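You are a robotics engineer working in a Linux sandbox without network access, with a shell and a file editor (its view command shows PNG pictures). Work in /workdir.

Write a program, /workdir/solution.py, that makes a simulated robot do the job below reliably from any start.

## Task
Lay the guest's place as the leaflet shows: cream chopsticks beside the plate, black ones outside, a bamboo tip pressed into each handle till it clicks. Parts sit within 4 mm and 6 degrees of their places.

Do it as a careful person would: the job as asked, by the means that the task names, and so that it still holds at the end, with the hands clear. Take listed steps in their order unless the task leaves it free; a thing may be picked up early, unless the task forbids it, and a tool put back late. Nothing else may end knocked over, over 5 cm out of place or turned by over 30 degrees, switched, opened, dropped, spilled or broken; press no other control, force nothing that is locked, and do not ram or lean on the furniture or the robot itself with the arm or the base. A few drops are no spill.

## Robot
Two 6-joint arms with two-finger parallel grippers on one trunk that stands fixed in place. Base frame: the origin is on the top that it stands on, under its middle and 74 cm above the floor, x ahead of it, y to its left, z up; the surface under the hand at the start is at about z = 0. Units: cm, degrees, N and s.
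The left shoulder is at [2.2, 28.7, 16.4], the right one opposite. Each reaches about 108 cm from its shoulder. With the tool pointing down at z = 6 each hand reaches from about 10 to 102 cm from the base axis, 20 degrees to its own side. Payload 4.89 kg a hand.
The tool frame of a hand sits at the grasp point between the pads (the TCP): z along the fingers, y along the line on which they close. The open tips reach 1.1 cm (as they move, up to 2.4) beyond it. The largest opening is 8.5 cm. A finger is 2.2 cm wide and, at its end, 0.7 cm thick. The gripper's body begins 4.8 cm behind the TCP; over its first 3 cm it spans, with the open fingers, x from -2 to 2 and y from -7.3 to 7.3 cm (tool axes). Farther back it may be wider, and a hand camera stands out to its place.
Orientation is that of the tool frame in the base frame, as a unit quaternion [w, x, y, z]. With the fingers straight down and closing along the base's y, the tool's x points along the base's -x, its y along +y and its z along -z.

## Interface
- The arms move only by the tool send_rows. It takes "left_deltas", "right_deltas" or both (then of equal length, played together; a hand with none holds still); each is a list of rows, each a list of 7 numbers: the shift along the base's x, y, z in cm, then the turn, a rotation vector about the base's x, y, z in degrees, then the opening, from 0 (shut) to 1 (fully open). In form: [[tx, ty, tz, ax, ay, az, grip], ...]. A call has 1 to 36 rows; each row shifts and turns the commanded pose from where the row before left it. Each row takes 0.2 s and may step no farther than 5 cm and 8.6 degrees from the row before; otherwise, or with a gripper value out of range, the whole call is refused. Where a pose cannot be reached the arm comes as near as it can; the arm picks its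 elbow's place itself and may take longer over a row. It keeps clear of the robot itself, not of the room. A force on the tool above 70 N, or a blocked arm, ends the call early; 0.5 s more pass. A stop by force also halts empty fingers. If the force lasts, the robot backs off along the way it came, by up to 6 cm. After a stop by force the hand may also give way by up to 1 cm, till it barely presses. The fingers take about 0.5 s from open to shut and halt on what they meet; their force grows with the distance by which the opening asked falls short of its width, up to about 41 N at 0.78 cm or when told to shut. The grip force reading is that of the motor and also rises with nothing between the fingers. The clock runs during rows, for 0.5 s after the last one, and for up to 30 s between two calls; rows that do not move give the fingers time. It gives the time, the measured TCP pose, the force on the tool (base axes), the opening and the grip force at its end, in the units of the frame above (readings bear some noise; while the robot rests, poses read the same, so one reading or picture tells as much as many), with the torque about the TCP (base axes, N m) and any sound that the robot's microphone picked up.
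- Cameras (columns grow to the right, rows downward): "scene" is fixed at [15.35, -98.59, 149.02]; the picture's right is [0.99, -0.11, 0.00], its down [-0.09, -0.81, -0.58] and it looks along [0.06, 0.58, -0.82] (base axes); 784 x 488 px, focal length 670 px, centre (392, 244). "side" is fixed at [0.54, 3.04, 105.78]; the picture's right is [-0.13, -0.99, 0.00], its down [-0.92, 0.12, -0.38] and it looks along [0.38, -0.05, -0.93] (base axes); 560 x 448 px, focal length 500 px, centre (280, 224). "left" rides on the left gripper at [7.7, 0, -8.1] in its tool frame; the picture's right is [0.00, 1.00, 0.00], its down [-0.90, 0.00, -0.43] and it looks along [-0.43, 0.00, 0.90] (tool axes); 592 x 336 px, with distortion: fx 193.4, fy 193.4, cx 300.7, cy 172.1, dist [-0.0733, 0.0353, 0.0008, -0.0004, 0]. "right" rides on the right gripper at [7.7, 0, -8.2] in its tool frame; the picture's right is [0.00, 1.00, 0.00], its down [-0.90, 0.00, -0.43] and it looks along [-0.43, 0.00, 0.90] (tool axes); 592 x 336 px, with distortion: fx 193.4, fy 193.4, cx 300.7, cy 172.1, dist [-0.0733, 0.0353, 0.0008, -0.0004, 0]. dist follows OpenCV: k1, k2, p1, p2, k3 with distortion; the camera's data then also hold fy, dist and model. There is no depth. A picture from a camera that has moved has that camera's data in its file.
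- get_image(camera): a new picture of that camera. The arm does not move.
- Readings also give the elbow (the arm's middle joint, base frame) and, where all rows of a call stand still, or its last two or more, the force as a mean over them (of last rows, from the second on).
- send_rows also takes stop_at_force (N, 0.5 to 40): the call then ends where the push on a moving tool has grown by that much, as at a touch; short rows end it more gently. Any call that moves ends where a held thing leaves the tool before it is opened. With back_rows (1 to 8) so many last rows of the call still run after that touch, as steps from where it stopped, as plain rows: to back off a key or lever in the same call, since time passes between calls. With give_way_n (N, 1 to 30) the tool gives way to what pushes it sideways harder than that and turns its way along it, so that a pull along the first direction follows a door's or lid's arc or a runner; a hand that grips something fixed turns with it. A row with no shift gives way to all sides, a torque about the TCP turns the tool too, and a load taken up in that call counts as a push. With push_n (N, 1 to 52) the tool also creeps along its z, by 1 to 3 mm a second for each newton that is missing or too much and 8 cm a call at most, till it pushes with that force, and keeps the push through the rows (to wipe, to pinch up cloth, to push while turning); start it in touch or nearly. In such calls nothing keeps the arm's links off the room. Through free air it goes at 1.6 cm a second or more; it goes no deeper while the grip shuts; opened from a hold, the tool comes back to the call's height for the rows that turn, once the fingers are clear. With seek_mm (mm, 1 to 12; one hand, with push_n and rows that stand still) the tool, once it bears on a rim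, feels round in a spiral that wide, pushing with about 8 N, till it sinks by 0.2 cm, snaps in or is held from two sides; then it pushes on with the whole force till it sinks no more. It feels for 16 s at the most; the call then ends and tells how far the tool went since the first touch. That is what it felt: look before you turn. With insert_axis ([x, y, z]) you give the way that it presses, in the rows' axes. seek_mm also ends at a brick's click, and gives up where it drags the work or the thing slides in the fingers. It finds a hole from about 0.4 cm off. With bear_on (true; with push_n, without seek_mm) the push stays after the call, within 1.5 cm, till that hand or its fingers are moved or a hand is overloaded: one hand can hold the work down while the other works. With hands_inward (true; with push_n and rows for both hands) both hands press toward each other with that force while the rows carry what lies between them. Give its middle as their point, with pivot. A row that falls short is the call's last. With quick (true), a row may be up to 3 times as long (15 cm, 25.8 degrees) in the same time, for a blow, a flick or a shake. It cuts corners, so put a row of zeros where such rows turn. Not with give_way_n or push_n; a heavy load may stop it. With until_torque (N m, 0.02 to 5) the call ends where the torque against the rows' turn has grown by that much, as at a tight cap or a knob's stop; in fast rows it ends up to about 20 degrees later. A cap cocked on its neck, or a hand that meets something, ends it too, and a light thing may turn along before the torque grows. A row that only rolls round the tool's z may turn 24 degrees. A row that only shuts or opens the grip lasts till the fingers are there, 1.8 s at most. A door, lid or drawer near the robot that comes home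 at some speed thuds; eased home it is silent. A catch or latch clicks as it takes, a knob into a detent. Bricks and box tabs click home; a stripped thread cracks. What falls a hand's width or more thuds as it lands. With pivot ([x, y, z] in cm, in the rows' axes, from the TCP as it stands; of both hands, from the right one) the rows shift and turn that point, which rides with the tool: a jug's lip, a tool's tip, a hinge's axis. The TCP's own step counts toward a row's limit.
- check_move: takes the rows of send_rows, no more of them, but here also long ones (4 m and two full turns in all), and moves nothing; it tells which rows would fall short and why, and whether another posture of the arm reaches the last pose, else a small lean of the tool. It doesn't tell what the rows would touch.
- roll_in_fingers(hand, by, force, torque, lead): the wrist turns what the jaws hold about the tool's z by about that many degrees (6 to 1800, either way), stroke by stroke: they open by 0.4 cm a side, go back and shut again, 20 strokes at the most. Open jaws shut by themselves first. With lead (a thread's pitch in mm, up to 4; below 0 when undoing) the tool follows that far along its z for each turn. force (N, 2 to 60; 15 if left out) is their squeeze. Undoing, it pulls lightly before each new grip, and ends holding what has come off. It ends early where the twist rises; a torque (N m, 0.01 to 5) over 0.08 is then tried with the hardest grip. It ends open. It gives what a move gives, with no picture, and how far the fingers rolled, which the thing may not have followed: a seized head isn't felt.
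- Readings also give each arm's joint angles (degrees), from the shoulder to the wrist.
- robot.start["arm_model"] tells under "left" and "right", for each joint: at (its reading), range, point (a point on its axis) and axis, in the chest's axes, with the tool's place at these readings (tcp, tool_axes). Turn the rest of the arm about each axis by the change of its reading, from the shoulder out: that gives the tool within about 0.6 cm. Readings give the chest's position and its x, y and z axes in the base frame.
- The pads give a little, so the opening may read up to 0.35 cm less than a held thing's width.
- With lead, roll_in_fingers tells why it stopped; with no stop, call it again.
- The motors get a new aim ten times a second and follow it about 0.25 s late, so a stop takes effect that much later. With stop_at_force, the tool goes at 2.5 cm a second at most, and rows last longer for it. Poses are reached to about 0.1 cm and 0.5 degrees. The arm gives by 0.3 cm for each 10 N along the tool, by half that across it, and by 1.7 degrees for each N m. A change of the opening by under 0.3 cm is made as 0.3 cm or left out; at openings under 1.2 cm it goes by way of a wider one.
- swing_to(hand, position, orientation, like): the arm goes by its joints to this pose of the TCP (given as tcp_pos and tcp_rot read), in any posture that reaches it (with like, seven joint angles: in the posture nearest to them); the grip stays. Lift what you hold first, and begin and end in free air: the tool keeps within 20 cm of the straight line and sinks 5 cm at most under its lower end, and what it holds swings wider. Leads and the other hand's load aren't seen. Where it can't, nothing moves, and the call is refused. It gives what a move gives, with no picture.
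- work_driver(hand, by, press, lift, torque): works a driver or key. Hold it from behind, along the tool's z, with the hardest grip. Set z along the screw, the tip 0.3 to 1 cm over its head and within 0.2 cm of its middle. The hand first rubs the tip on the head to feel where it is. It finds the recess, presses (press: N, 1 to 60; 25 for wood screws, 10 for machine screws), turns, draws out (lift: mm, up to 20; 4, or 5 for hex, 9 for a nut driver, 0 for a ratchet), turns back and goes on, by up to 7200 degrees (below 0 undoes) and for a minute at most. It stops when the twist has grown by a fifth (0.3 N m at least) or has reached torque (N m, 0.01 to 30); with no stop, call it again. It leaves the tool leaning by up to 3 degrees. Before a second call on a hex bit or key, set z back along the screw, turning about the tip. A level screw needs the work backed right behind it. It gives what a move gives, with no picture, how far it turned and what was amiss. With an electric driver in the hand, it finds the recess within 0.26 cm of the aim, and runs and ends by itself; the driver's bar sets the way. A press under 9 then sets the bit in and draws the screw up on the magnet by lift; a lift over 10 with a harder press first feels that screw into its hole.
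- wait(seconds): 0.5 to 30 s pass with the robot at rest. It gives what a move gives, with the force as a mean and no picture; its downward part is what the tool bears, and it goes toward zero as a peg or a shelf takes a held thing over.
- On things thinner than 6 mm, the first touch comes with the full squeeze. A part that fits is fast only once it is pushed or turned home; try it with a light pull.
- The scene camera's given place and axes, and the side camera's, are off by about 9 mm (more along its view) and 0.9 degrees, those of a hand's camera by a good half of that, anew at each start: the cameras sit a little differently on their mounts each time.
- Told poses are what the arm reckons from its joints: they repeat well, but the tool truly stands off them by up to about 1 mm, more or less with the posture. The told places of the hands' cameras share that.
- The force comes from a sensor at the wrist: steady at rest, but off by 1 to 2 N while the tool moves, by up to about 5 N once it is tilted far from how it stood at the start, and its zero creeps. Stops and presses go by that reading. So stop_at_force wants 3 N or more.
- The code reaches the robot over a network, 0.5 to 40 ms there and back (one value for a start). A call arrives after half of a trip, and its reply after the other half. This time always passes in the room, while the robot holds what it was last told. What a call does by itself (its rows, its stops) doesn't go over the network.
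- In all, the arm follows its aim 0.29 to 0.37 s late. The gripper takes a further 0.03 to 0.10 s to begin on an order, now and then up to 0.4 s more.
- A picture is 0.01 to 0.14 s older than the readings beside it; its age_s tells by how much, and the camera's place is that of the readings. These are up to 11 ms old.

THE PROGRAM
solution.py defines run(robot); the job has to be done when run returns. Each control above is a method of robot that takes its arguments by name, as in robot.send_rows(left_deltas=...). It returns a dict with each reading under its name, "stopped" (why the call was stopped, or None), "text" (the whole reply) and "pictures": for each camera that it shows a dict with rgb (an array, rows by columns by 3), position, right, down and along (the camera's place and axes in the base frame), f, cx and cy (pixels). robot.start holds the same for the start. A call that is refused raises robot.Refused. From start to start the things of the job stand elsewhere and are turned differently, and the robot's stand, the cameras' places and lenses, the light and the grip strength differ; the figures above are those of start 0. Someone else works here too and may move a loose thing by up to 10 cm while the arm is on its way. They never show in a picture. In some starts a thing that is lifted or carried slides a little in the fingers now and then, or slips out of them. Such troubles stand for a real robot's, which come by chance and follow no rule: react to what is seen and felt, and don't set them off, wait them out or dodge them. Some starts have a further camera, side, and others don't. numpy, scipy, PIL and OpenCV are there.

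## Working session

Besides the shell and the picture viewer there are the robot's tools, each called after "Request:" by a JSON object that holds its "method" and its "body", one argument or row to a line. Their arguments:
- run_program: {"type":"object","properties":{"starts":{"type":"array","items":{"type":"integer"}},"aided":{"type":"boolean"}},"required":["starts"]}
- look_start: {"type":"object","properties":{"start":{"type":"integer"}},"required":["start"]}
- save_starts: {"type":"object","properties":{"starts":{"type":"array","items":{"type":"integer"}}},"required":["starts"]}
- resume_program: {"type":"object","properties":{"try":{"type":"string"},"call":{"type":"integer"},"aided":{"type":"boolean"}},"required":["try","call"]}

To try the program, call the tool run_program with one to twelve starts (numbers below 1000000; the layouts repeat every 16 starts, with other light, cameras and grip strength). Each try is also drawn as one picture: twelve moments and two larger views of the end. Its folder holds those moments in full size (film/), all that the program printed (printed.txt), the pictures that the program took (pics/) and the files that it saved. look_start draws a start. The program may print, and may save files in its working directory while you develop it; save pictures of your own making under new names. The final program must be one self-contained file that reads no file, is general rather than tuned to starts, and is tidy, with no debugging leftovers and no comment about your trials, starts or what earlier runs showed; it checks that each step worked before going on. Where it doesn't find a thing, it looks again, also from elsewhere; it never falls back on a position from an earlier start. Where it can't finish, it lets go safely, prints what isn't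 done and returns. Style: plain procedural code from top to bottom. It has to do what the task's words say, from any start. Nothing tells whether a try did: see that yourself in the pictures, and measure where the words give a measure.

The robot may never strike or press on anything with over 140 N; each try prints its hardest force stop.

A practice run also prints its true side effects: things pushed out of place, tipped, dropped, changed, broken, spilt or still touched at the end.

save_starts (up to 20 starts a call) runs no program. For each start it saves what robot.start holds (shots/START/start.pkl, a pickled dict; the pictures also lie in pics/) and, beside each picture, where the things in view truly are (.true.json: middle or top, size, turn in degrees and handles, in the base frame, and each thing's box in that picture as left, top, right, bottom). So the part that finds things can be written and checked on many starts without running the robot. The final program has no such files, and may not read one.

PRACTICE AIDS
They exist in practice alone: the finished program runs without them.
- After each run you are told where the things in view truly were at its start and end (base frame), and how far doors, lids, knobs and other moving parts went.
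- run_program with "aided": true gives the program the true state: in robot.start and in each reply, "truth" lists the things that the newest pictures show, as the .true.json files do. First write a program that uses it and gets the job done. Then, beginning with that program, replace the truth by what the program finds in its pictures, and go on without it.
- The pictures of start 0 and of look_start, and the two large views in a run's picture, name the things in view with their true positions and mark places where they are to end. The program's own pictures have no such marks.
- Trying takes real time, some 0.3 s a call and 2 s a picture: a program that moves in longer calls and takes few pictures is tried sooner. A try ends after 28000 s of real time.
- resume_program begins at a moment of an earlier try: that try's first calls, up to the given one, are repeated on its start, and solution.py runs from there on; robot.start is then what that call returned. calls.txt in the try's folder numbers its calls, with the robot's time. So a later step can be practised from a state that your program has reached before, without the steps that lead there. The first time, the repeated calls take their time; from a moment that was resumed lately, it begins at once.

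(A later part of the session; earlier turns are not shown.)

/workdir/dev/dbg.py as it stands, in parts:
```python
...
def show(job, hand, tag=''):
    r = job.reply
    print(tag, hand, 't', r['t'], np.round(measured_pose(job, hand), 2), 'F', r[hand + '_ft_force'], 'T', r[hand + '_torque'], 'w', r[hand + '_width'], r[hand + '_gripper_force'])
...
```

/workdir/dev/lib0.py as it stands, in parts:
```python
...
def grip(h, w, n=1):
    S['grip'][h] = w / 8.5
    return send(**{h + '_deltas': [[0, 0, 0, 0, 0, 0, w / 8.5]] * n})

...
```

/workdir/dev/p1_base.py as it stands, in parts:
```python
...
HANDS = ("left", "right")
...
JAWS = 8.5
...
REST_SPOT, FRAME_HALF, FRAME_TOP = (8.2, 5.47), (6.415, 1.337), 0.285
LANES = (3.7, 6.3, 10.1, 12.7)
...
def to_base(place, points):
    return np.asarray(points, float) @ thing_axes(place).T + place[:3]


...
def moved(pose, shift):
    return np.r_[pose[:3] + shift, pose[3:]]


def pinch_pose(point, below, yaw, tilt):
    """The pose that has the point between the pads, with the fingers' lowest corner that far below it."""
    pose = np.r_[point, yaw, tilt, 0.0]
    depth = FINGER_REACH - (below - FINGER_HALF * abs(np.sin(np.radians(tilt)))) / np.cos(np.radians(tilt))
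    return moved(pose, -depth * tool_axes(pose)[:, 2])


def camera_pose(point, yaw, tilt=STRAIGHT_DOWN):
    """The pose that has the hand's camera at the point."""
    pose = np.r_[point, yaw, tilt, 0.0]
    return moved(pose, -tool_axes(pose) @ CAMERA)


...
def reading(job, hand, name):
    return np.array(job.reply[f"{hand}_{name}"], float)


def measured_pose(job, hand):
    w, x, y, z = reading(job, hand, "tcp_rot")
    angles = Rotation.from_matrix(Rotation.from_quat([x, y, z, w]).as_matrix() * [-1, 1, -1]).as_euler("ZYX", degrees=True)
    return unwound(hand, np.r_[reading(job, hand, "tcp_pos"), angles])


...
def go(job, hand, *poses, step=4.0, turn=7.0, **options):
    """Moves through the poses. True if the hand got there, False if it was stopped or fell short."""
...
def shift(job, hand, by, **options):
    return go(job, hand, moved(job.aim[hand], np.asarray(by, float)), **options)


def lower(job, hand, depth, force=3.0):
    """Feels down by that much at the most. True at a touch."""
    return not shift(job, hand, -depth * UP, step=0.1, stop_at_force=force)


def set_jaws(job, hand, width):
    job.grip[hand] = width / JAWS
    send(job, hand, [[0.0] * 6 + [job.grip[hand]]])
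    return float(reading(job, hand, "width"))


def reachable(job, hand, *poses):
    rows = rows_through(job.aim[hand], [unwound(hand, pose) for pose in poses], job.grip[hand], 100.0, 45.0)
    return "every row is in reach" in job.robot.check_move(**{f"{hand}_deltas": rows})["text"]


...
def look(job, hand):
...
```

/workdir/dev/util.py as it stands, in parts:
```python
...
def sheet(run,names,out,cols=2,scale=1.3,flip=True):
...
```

View /workdir/view/a.png

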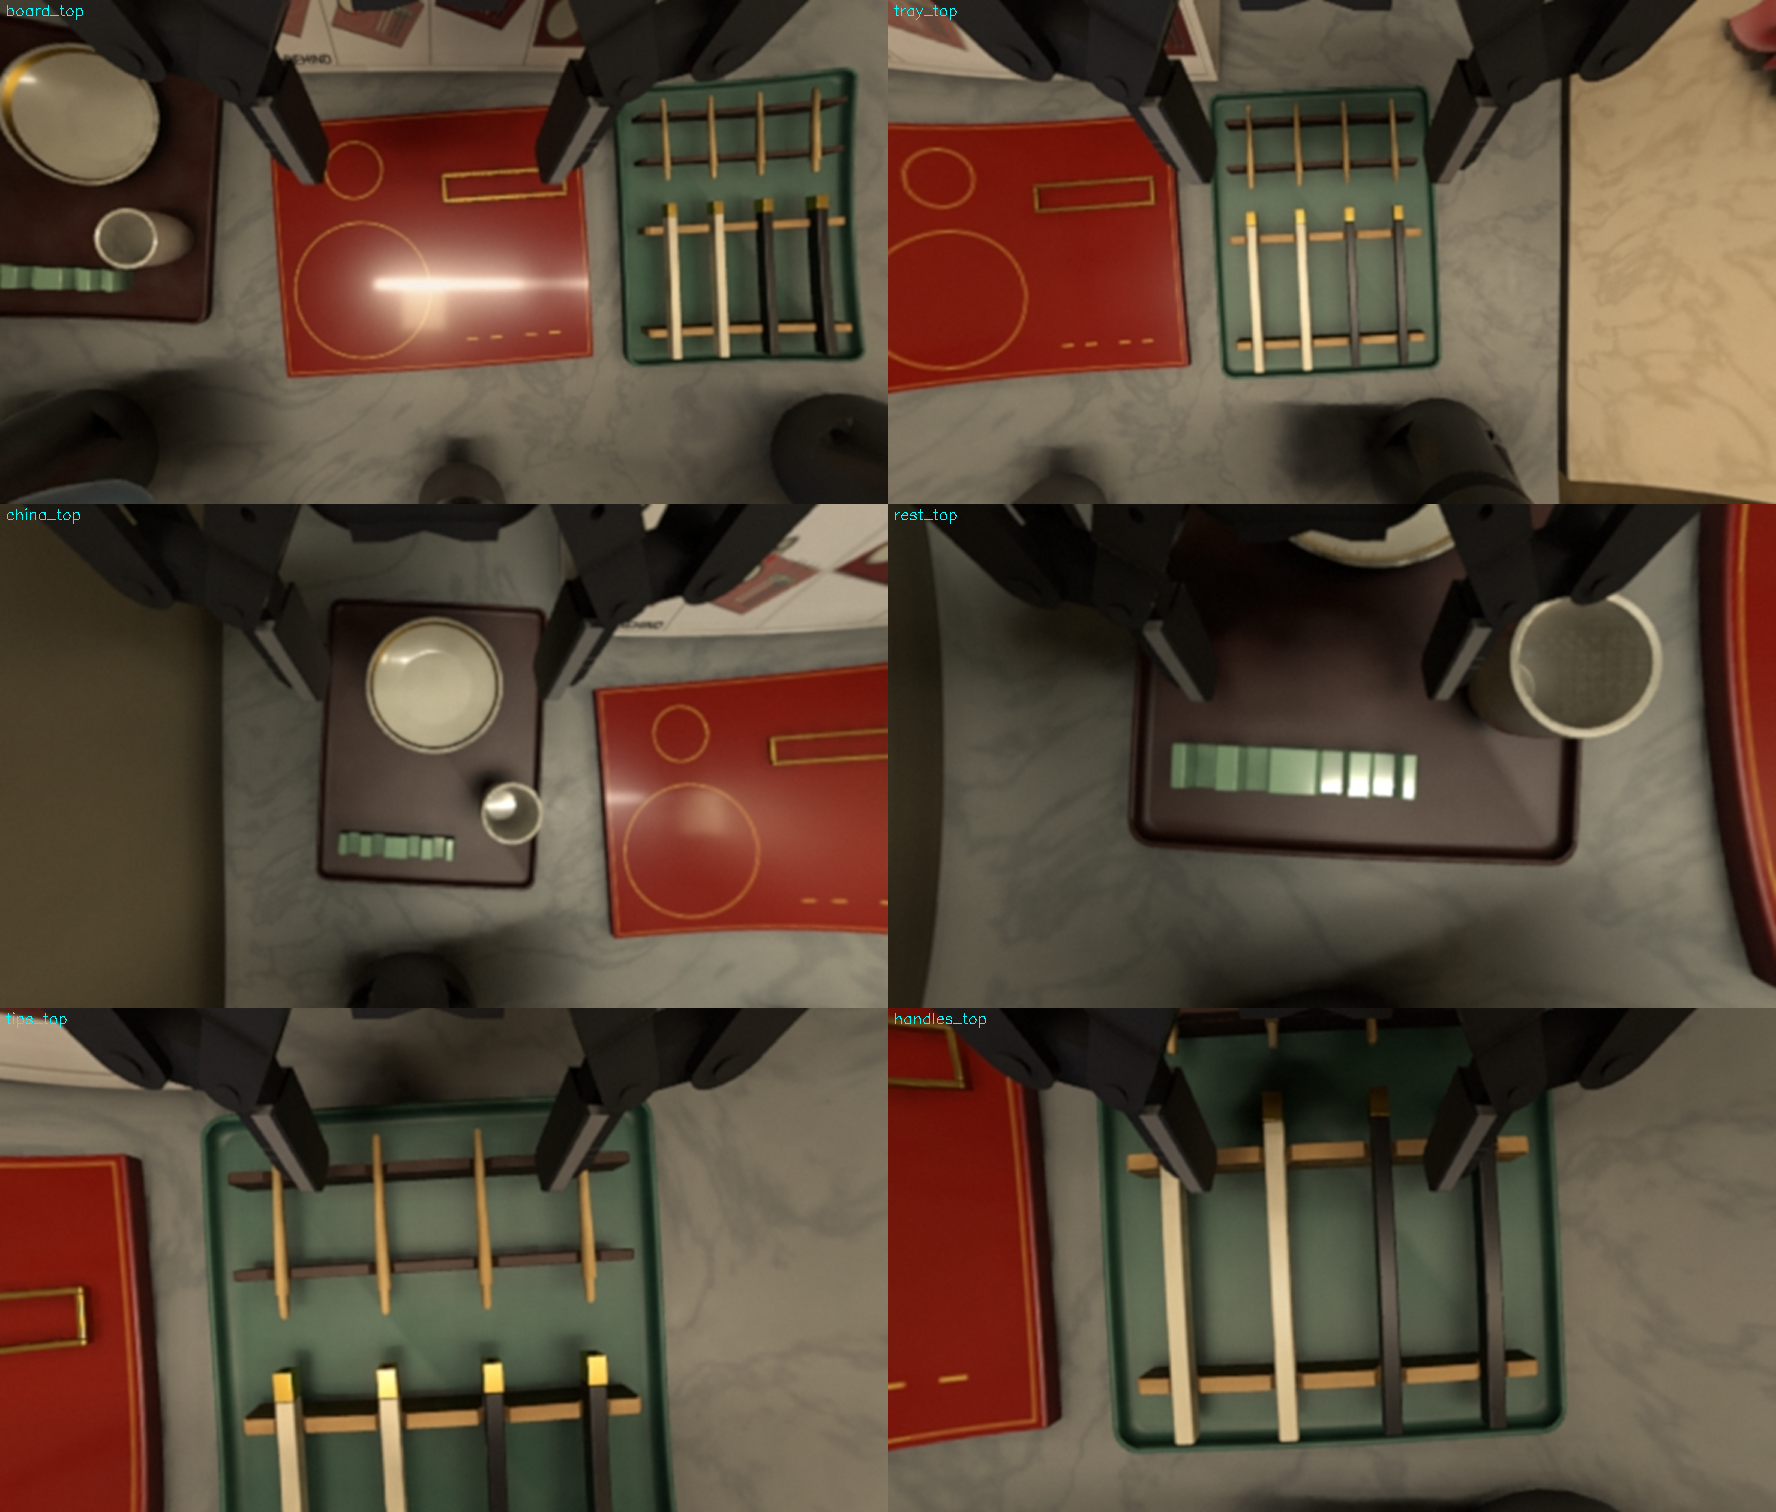

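View /workdir/view/b.png

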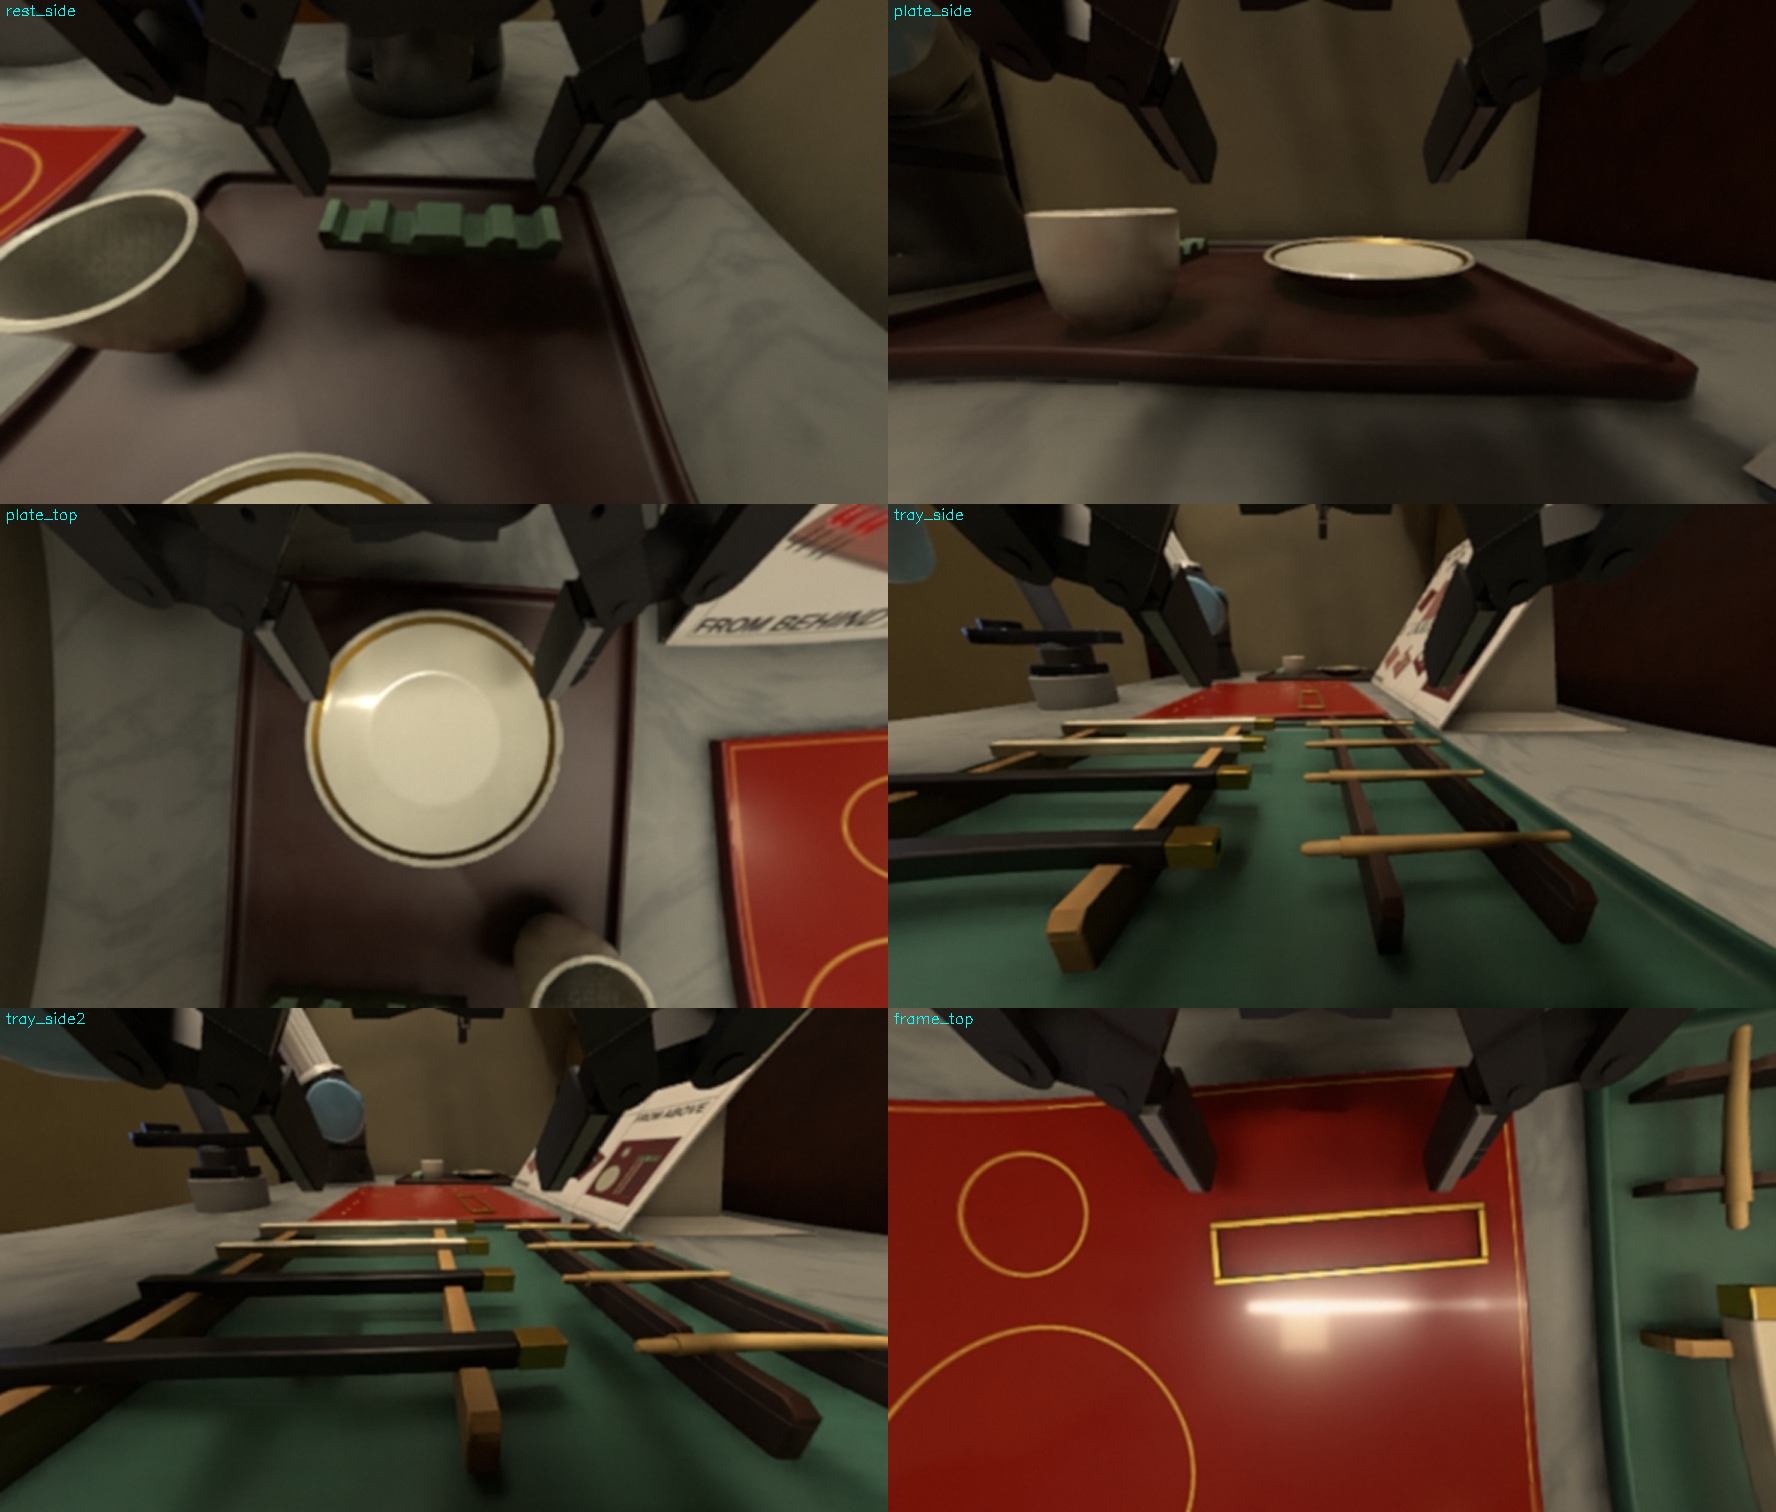

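View /workdir/view/l1.png

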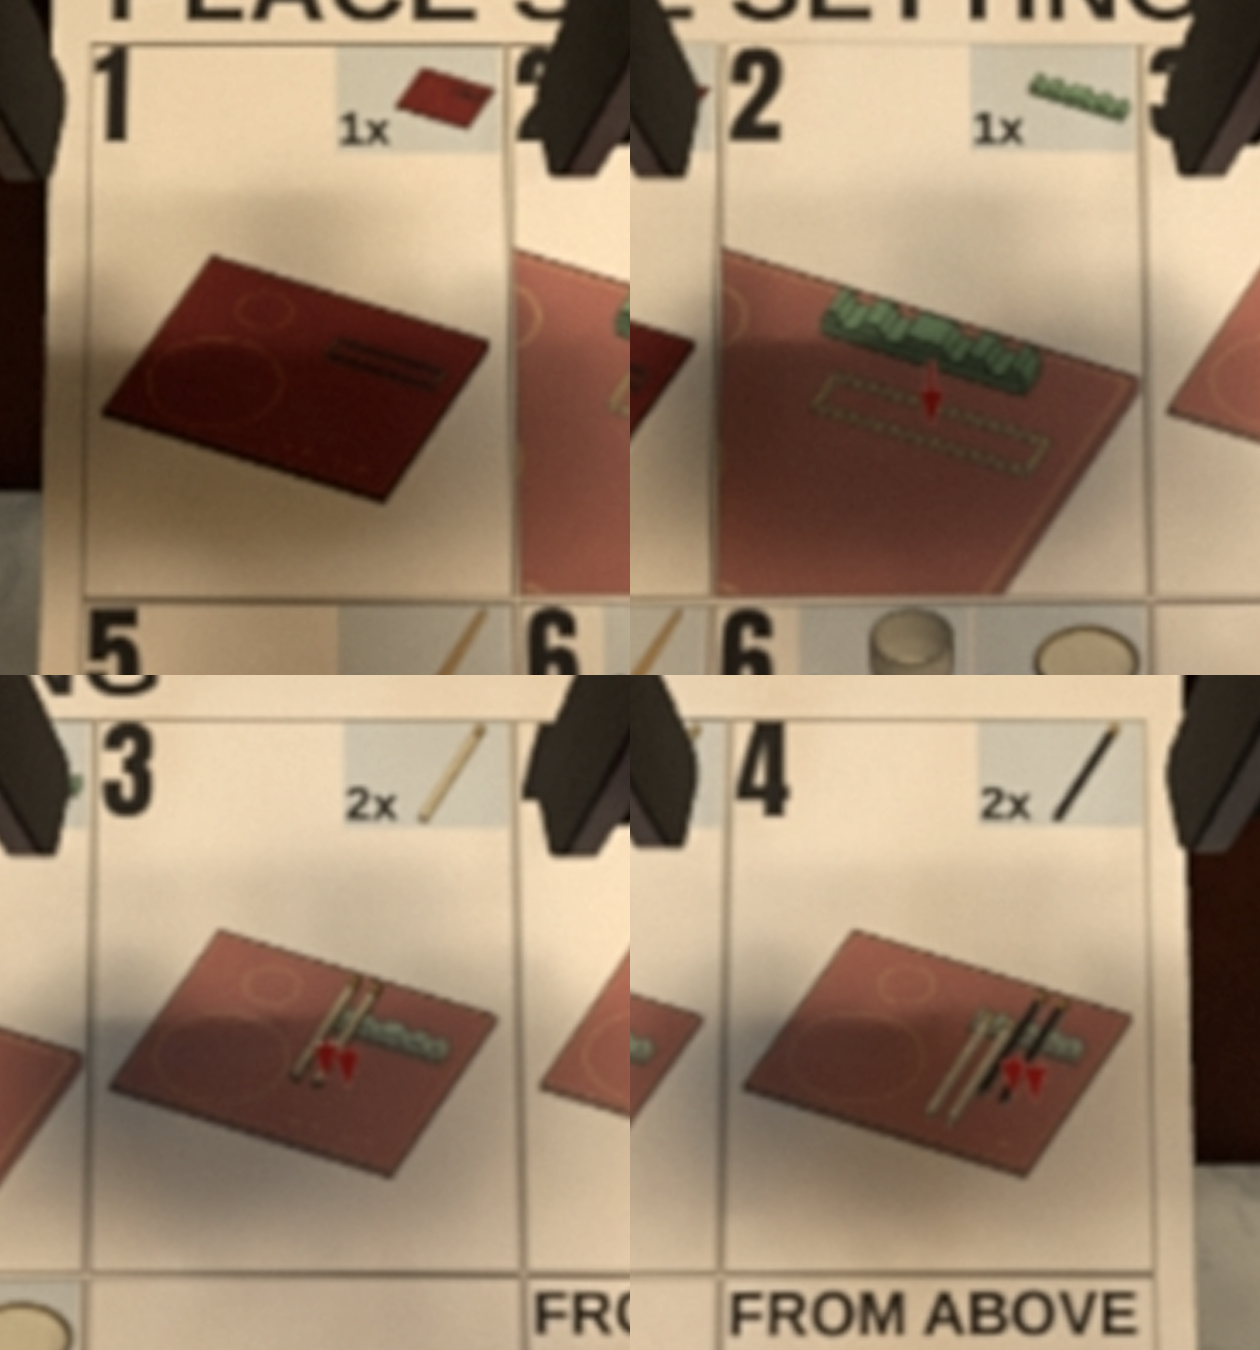

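View /workdir/view/l2.png

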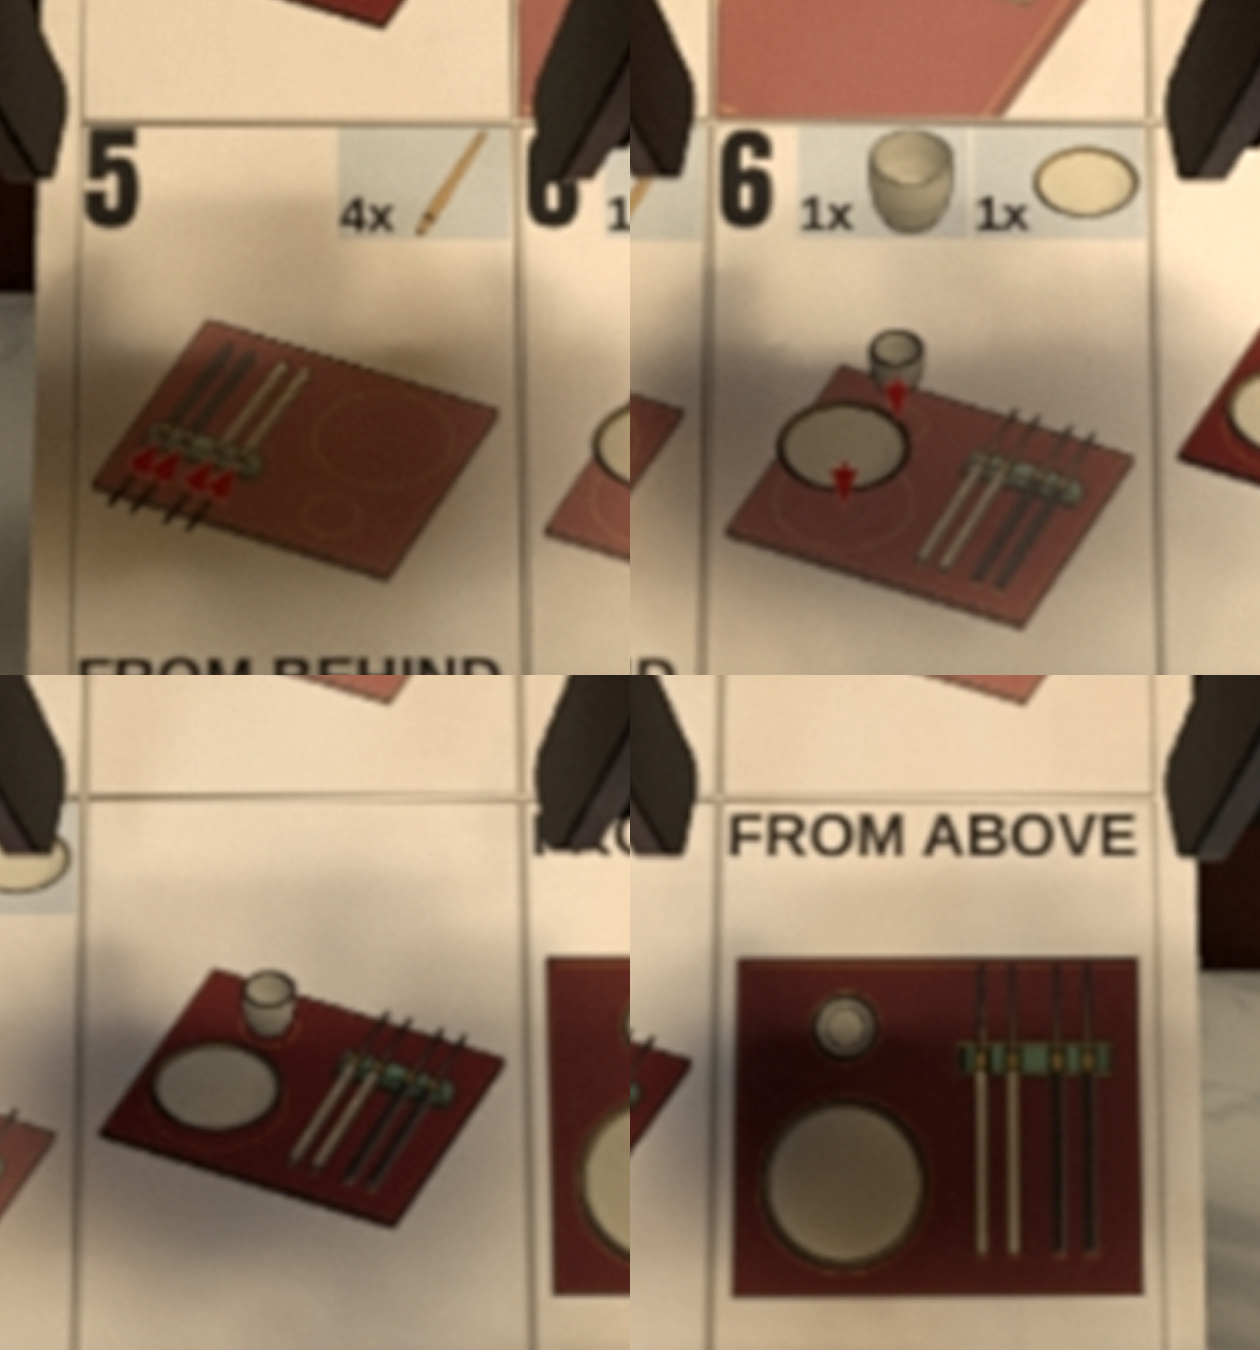

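```bash
cd /workdir; cut -c1-330 runs/008_start0/printed.txt | head -60; cat runs/008_start0/calls.txt | head -20 | cut -c1-200
```

```text
False
  [v000 left ['run', '_run_code', '_run_module_as_main']]
  >> 12.5 left left hand out of reach, approached as far as the arm can: row 3 (row 3: the arm would meet the robot's body; short by 0.7 cm and 0.0 degrees)
pre left t 12.5 [ 25.92  38.67   5.15 -93.26  35.    -0.09] F [-0.1, -1.0, -0.2] T [0.16, -0.09, 0.03] w 3.63 0.2
grip left t 13.6 [ 25.92  38.67   5.14 -93.26  35.    -0.09] F [-0.2, -1.0, -0.2] T [0.15, -0.1, 0.02] w 0.0 29.9
  [v001 left ['run', '_run_code', '_run_module_as_main']]
  >> 21.9 left left hand out of reach, approached as far as the arm can: row 22 (row 22: the arm would meet the other arm; short by 2.0 cm and 0.0 degrees)
  >> 22.8 left left hand out of reach, approached as far as the arm can: row 1 (row 1: the arm would meet the other arm; short by 1.0 cm and 0.0 degrees)
  [v002 left ['run', '_run_code', '_run_module_as_main']]
False
down left t 26.4 [ 36.18  -2.86  10.08 -86.71  35.07   0.19] F [0.6, -0.3, 1.1] T [-0.01, 0.01, 0.09] w 0.0 30.3
[ 36.64  -8.92   4.17 -85.83  35.     0.  ]
  [v003 left ['run', '_run_code', '_run_module_as_main']]
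  >> 28.6 left left hand out of reach, approached as far as the arm can: row 1 (row 1: the arm would meet the other arm; short by 0.7 cm and 0.0 degrees)
  [v004 left ['run', '_run_code', '_run_module_as_main']]
[{'name': 'chopstick rest', 'centre': [26.2, 43.2, 1.4], 'size': [12.4, 2.2, 1.8], 'yaw': -93.0, 'tilt': 0, 'foot_top_z': [0.5, 2.3]}]
  [v005 right ['run', '_run_code', '_run_module_as_main']]
pre right t 37.4 [ 26.19 -22.19   4.1    3.21   8.04  -0.12] F [0.3, 0.1, 0.4] T [-0.01, 0.06, -0.02] w 2.57 0.0
grip right t 38.5 [ 26.19 -22.19   4.1    3.21   7.92  -0.12] F [-0.2, 0.4, 0.3] T [-0.04, -0.03, -0.01] w 0.89 40.9
  [v006 right ['run', '_run_code', '_run_module_as_main']]
  >> 47.3 right stopped in row 11 (right hand): the force on the tool changed by as much as was asked; the commanded pose now lies on the row's line, as far along as the tool got
True
down right t 47.3 [28.48 -0.31  3.9   3.9   4.35  0.15] F [0.0, -1.2, 1.9] T [0.14, 0.19, -0.01] w 0.89 40.9
[28.39 -0.29  3.8   3.93  4.    0.  ]
  [v007 right ['run', '_run_code', '_run_module_as_main']]
pre right t 54.7 [ 26.41 -27.17   4.09   3.31   7.35  -0.25] F [0.1, -0.5, 0.4] T [0.09, 0.02, -0.01] w 2.57 0.1
grip right t 56.0 [ 26.41 -27.17   4.09   3.32   7.81  -0.12] F [-0.1, -1.2, 0.5] T [0.18, -0.02, -0.03] w 0.92 41.0
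  [v008 right ['run', '_run_code', '_run_module_as_main']]
  >> 64.7 right stopped in row 9 (right hand): the force on the tool changed by as much as was asked; the commanded pose now lies on the row's line, as far along as the tool got
True
down right t 64.7 [28.51 -2.89  3.94  4.24  4.02 -0.08] F [1.0, 0.1, 1.4] T [0.0, 0.23, -0.01] w 0.89 40.7
[28.57 -2.89  3.8   3.93  4.    0.  ]
  [v009 right ['run', '_run_code', '_run_module_as_main']]
pre right t 72.3 [ 26.63 -32.15   4.02   2.64   7.45   0.06] F [0.3, -0.5, 1.0] T [0.07, 0.05, -0.01] w 2.57 0.1
grip right t 73.4 [ 26.63 -32.15   4.01   2.64   7.45   0.06] F [0.6, -1.0, 1.0] T [0.06, 0.06, 0.01] w 0.92 40.7
  [v010 right ['run', '_run_code', '_run_module_as_main']]
  >> 82.3 right stopped in row 10 (right hand): the force on the tool changed by as much as was asked; the commanded pose now lies on the row's line, as far along as the tool got
True
down right t 82.3 [28.87 -6.66  3.83  3.45  4.01  0.24] F [0.1, 0.4, 1.6] T [-0.04, 0.13, -0.02] w 0.89 40.6
[28.83 -6.68  3.8   3.93  4.    0.  ]
  [v011 right ['run', '_run_code', '_run_module_as_main']]
pre right t 89.9 [ 26.93 -37.25   4.06   3.21   7.58  -0.13] F [-0.2, -0.9, 0.2] T [0.14, -0.03, -0.02] w 2.57 0.0
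grip right t 91.2 [ 26.93 -37.23   4.04   3.21   7.58  -0.13] F [-0.5, 0.7, 0.3] T [0.11, -0.09, -0.06] w 0.92 41.4
  [v012 right ['run', '_run_code', '_run_module_as_main']]
  >> 100.2 right stopped in row 10 (right hand): the force on the tool changed by as much as was asked; the commanded pose now lies on the row's line, as far along as the tool got
True
down right t 100.2 [29.08 -9.41  3.9   4.01  3.56 -0.22] F [0.6, 0.8, 1.9] T [-0.12, 0.22, 0.0] w 0.89 40.4
[29.   -9.27  3.8   3.93  4.    0.  ]
  [v013 right ['run', '_run_code', '_run_module_as_main']]
[{'name': 'cream chopstick handle', 'centre': [28.4, -0.3, 1.7], 'size': [0.9, 0.9, 16.5], 'yaw': -86.0, 'tilt': 88, 'foot_top_z': [1.0, 2.4]}, {'name': 'cream chopstick handle', 'centre': [28.5, -2.9, 1.7], 'size': [0.9, 0.9, 16.5], 'yaw': -86.0, 'tilt': 88, 'foot_top_z': [1.0, 2.4]}, {'name': 'black chopstick handle', 'centre'
1 2.1 s send_rows
2 4.3 s send_rows
3 6.0 s send_rows
4 6.0 s check_move
5 9.8 s send_rows
6 11.1 s send_rows
7 11.2 s get_image
8 12.5 s send_rows
9 13.6 s send_rows
10 15.1 s send_rows
11 15.1 s get_image
12 16.8 s send_rows
13 21.9 s send_rows
14 22.8 s send_rows
15 22.9 s get_image
16 26.4 s send_rows
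17 27.7 s send_rows
18 27.7 s get_image
19 28.6 s send_rows
20 28.7 s get_image
```

```bash
cd /workdir/dev; cat > e_common.py <<'EOF'

def new_job(robot):
    job = SimpleNamespace(robot=robot, reply=robot.start, aim={}, grip={}, mount={}, board={})
    for h in HANDS:
        job.aim[h] = measured_pose(job, h); job.grip[h] = float(reading(job, h, 'width')) / JAWS
        job.grip[h] = min(1, job.grip[h]) if job.grip[h] > 0.12 else 0.0
    job.mount = {'right': np.array([-0.135, -0.199, 0.11, 0.136, 0.102, -0.222]), 'left': np.array([-0.233, 0.136, -0.04, 0.537, -0.316, -0.257])}
    job.board = {'right': np.array([30.253, 3.545, 1, -86.072, 0]), 'left': np.array([30.25, 3.427, 1, -85.825, 0])}
    return job
def truth(job, name):
    return [t for t in job.robot.get_image(camera='side')['truth'] if name in t['name']]
def brief(ts):
    return [(t['name'][:6], t['centre'], t['yaw'], t['tilt'], t['foot_top_z']) for t in ts]
EOF
cat > e7.py <<'EOF'
def run(robot):
    job = new_job(robot)
    T = robot.start['truth']
    go(job, 'right', [38, -30, 30, 0, 0, 0]); go(job, 'left', [40, 10, 55, 0, 0, 0]); 
    h = 'right'
    set_jaws(job, h, 3.6)
    c = np.array([26.2, 43.2, 1.6])
    g = pinch_pose(c, 0.55, -93, 25)
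    print(reachable(job, h, np.r_[32, 0, 14, -93, 25, 0], moved(g, [0, 0, 9]), g))
    go(job, h, [32, -10, 14, -93, 25, 0], moved(g, [0, 0, 9])); look(job, h); go(job, h, moved(g, [0, 0, 3.5])); look(job, h)
    go(job, h, g, step=1); show(job, h, 'pre')
    set_jaws(job, h, 0); show(job, h, 'grip'); look(job, h)
    shift(job, h, [0, 0, 7], step=1); look(job, h)
    b = job.board[h]
    p = pinch_pose(to_base(b, [REST_SPOT[0], REST_SPOT[1], 1.1]), 0.55, b[3], 25)
    go(job, h, moved(p, [0, 0, 7]), step=2); go(job, h, moved(p, [0, 0, 0.8]), step=1); look(job, h)
    print(lower(job, h, 1.3)); show(job, h, 'down'); print(p)
    set_jaws(job, h, 3.6); look(job, h); shift(job, h, [0, 0, 6], step=2); look(job, h)
    go(job, 'left', [34, 35, 35, 0, 0, 0])
    set_jaws(job, h, 8.5)
    go(job, h, camera_pose(to_base(b, [8.2, 5.5, 15]), b[3] + 90)); look(job, h)
    go(job, h, np.r_[to_base(b, [8.2, 3, 4]), b[3] + 90, -25, 0]); look(job, h)
    print(brief(truth(job, 'rest')))
    set_jaws(job, h, 2.6); shift(job, h, [0, 0, 5])
    for k, t in enumerate([t for t in T if 'handle' in t['name'] and 'chop' in t['name']]):
        c = np.array(t['centre']); g = pinch_pose(c, 0.7, 3, 8)
        go(job, h, moved(g, [0, 0, 5])); look(job, h); go(job, h, g, step=1)
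        set_jaws(job, h, 0)
        shift(job, h, [0, 0, 4], step=1)
        p = pinch_pose(to_base(b, [LANES[k], -2.25, 1.0]), 0.7, b[3] + 90, 4)
        go(job, h, moved(p, [0, 0, 4]), step=2); go(job, h, moved(p, [0, 0, 0.8]), step=1); look(job, h)
        print(lower(job, h, 1.3)); show(job, h, 'down'); print(p)
        set_jaws(job, h, 1.9); shift(job, h, [0, 0, 5], step=2); set_jaws(job, h, 2.6)
    go(job, h, camera_pose(to_base(b, [8.2, 0, 15]), b[3] + 90)); set_jaws(job, h, 8.5); look(job, h)
    go(job, h, np.r_[to_base(b, [8.2, 8, 8]), b[3] - 90, -10, 0]); look(job, h)
    go(job, h, np.r_[to_base(b, [13, 0, 6]), b[3] + 180, -35, 0]); look(job, h)
    print(brief(truth(job, 'chopstick handle')))
    go(job, h, [34, -25, 20, 0, 0, 0])
EOF
cat p1_base.py dbg.py e_common.py e7.py > ../solution.py
```

```text
(no output)
```

Request:
{"method": "run_program", "body": {
  "starts": [0],
  "aided": true
}}

```text
start 0: the program ran to its end; ended at 127 s after 87 calls; force stops 0; side effects: none; picture: runs/009_start0/film.png
truly, at the start (base frame, cm): lacquer place board middle [30.2, 3.4, 0.7], turned -86.0 degrees; chopstick rest middle [26.2, 43.2, 1.4], turned -93.0 degrees; bone plate middle [43.0, 39.0, 1.7], turned -93.0 degrees; handleless cup middle [30.4, 32.0, 3.1], turned -93.0 degrees; cream chopstick handle middle [25.9, -22.2, 2.2], turned -87.0 degrees; cream chopstick handle middle [26.2, -27.2, 2.2], turned -87.0 degrees; black chopstick handle middle [26.4, -32.2, 2.2], turned -87.0 degrees; black chopstick handle middle [26.7, -37.2, 2.2], turned -87.0 degrees; bamboo tip middle [41.0, -21.5, 2.0], turned -87.0 degrees; bamboo tip middle [41.3, -26.5, 2.0], turned -87.0 degrees; bamboo tip middle [41.5, -31.4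, 2.0], turned -87.0 degrees; bamboo tip middle [41.8, -36.5, 2.0], turned -87.0 degrees; place setting leaflet middle [58.6, 3.5, 13.3], turned -90.0 degrees; china tray middle [37.0, 39.4, 0.7], turned -93.0 degrees; chopstick tray middle [32.2, -29.4, 1.1], turned -87.0 degrees
truly, at the end (base frame, cm): lacquer place board middle [30.2, 3.4, 0.7], turned -86.0 degrees; chopstick rest middle [36.5, -2.4, 2.3], turned -86.0 degrees; bone plate middle [43.0, 39.0, 1.7], turned -93.0 degrees; handleless cup middle [30.4, 32.0, 3.1], turned -93.0 degrees; cream chopstick handle middle [28.2, 1.0, 2.2], turned -82.0 degrees; cream chopstick handle middle [28.4, -1.4, 2.2], turned -83.0 degrees; black chopstick handle middle [29.0, -5.3, 2.2], turned -82.0 degrees; black chopstick handle middle [29.0, -7.9, 2.2], turned -82.0 degrees; bamboo tip middle [41.0, -21.5, 2.0], turned -87.0 degrees; bamboo tip middle [41.3, -26.5, 2.0], turned -87.0 degrees; bamboo tip middle [41.5, -31.4, 2.0], turned -87.0 degrees; bamboo tip middle [41.7, -36.5, 2.0], turned -87.0 degrees; chopstick tray middle [32.2, -29.4, 1.1], turned -87.0 degrees; china tray middle [37.0, 39.4, 0.7], turned -93.0 degrees; place setting leaflet middle [58.6, 3.5, 13.3], turned -90.0 degrees
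.22 -86.07  25.     0.  ]
  [v005 right ['run', '_run_code', '_run_module_as_main']]
  [v006 right ['run', '_run_code', '_run_module_as_main']]
  [v007 right ['run', '_run_code', '_run_module_as_main']]
  [v008 right ['run', '_run_code', '_run_module_as_main']]
[('chopst', [36.3, -4.2, 2.3], -86.0, 0, [1.4, 3.2])]
  [v009 right ['run', '_run_code', '_run_module_as_main']]
  [v010 right ['run', '_run_code', '_run_module_as_main']]
  >> 55.1 right stopped in row 4 (right hand): the force on the tool changed by as much as was asked; the commanded pose now lies on the row's line, as far along as the tool got
True
down right t 55.1 [28.46 -0.27  4.38  4.01  3.68 -0.22] F [0.3, 0.2, 0.6] T [-0.02, 0.04, 0.0] w 0.89 41.2
[28.39 -0.29  3.8   3.93  4.    0.  ]
  [v011 right ['run', '_run_code', '_run_module_as_main']]
  [v012 right ['run', '_run_code', '_run_module_as_main']]
  >> 71.9 right stopped in row 6 (right hand): the force on the tool changed by as much as was asked; the commanded pose now lies on the row's line, as far along as the tool got
True
down right t 71.9 [28.48 -2.89  4.23  4.12  4.02 -0.08] F [0.2, 0.3, 0.5] T [-0.01, 0.0, 0.0] w 0.89 40.9
[28.57 -2.89  3.8   3.93  4.    0.  ]
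  [v013 right ['run', '_run_code', '_run_module_as_main']]
  [v014 right ['run', '_run_code', '_run_module_as_main']]
  >> 89.0 right stopped in row 6 (right hand): the force on the tool changed by as much as was asked; the commanded pose now lies on the row's line, as far along as the tool got
True
down right t 89.0 [28.92 -6.69  4.24  3.68  3.89  0.24] F [0.2, -0.4, 0.8] T [0.07, 0.02, -0.01] w 0.89 40.7
[28.83 -6.68  3.8   3.93  4.    0.  ]
  [v015 right ['run', '_run_code', '_run_module_as_main']]
  [v016 right ['run', '_run_code', '_run_module_as_main']]
  >> 106.4 right stopped in row 8 (right hand): the force on the tool changed by as much as was asked; the commanded pose now lies on the row's line, as far along as the tool got
True
down right t 106.4 [29.1  -9.32  4.15  4.13  3.55  0.01] F [-0.1, -0.1, 1.8] T [0.01, -0.06, -0.02] w 0.89 41.0
[29.   -9.27  3.8   3.93  4.    0.  ]
  [v017 right ['run', '_run_code', '_run_module_as_main']]
  [v018 right ['run', '_run_code', '_run_module_as_main']]
  [v019 right ['run', '_run_code', '_run_module_as_main']]
[('cream ', [28.2, 1.0, 2.2], -82.0, 85, [1.0, 3.4]), ('cream ', [28.4, -1.4, 2.2], -83.0, 85, [1.0, 3.4]), ('black ', [29.0, -5.3, 2.2], -82.0, 85, [1.0, 3.4]), ('black ', [29.0, -7.9, 2.2], -82.0, 85, [1.0, 3.3])]
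```

```bash
cd /workdir; cut -c1-230 runs/009_start0/printed.txt | head -16; cd dev; cat > vs.py <<'EOF'
import sys,glob
from util import *
run=glob.glob(f'/workdir/runs/{int(sys.argv[1]):03d}_*')[0].split('/')[-1]
ids=[int(a) for a in sys.argv[2].split(',')] if ',' in sys.argv[2] or '-' not in sys.argv[2] else range(int(sys.argv[2].split('-')[0]),int(sys.argv[2].split('-')[1])+1)
cols=int(sys.argv[3]) if len(sys.argv)>3 else 3
scale=float(sys.argv[4]) if len(sys.argv)>4 else 1.0
sheet(run,[f'v{i:03d}' for i in ids],sys.argv[5] if len(sys.argv)>5 else 'a',cols,scale)
EOF
python3 vs.py 9 0,1,2,3,4,5,6,7,8,10,17,18 3 1.0
```

```text
True
  [v000 right ['run', '_run_code', '_run_module_as_main']]
  [v001 right ['run', '_run_code', '_run_module_as_main']]
pre right t 15.3 [ 26.08  42.2    3.78 -93.1   25.1   -0.11] F [1.0, -0.3, -0.8] T [0.11, 0.12, 0.07] w 3.6 0.1
grip right t 16.4 [ 26.09  42.2    3.78 -93.1   25.1   -0.11] F [1.9, -0.5, -0.8] T [0.15, 0.2, 0.09] w 2.21 40.9
  [v002 right ['run', '_run_code', '_run_module_as_main']]
  [v003 right ['run', '_run_code', '_run_module_as_main']]
  [v004 right ['run', '_run_code', '_run_module_as_main']]
  >> 28.2 right stopped in row 6 (right hand): the force on the tool changed by as much as was asked; the commanded pose now lies on the row's line, as far along as the tool got
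True
down right t 28.2 [ 36.41  -5.26   4.87 -86.    25.32   0.07] F [1.0, 0.2, -0.7] T [0.08, 0.17, 0.07] w 2.21 40.8
[ 36.34  -5.25   4.22 -86.07  25.     0.  ]
  [v005 right ['run', '_run_code', '_run_module_as_main']]
  [v006 right ['run', '_run_code', '_run_module_as_main']]
  [v007 right ['run', '_run_code', '_run_module_as_main']]
  [v008 right ['run', '_run_code', '_run_module_as_main']]
```

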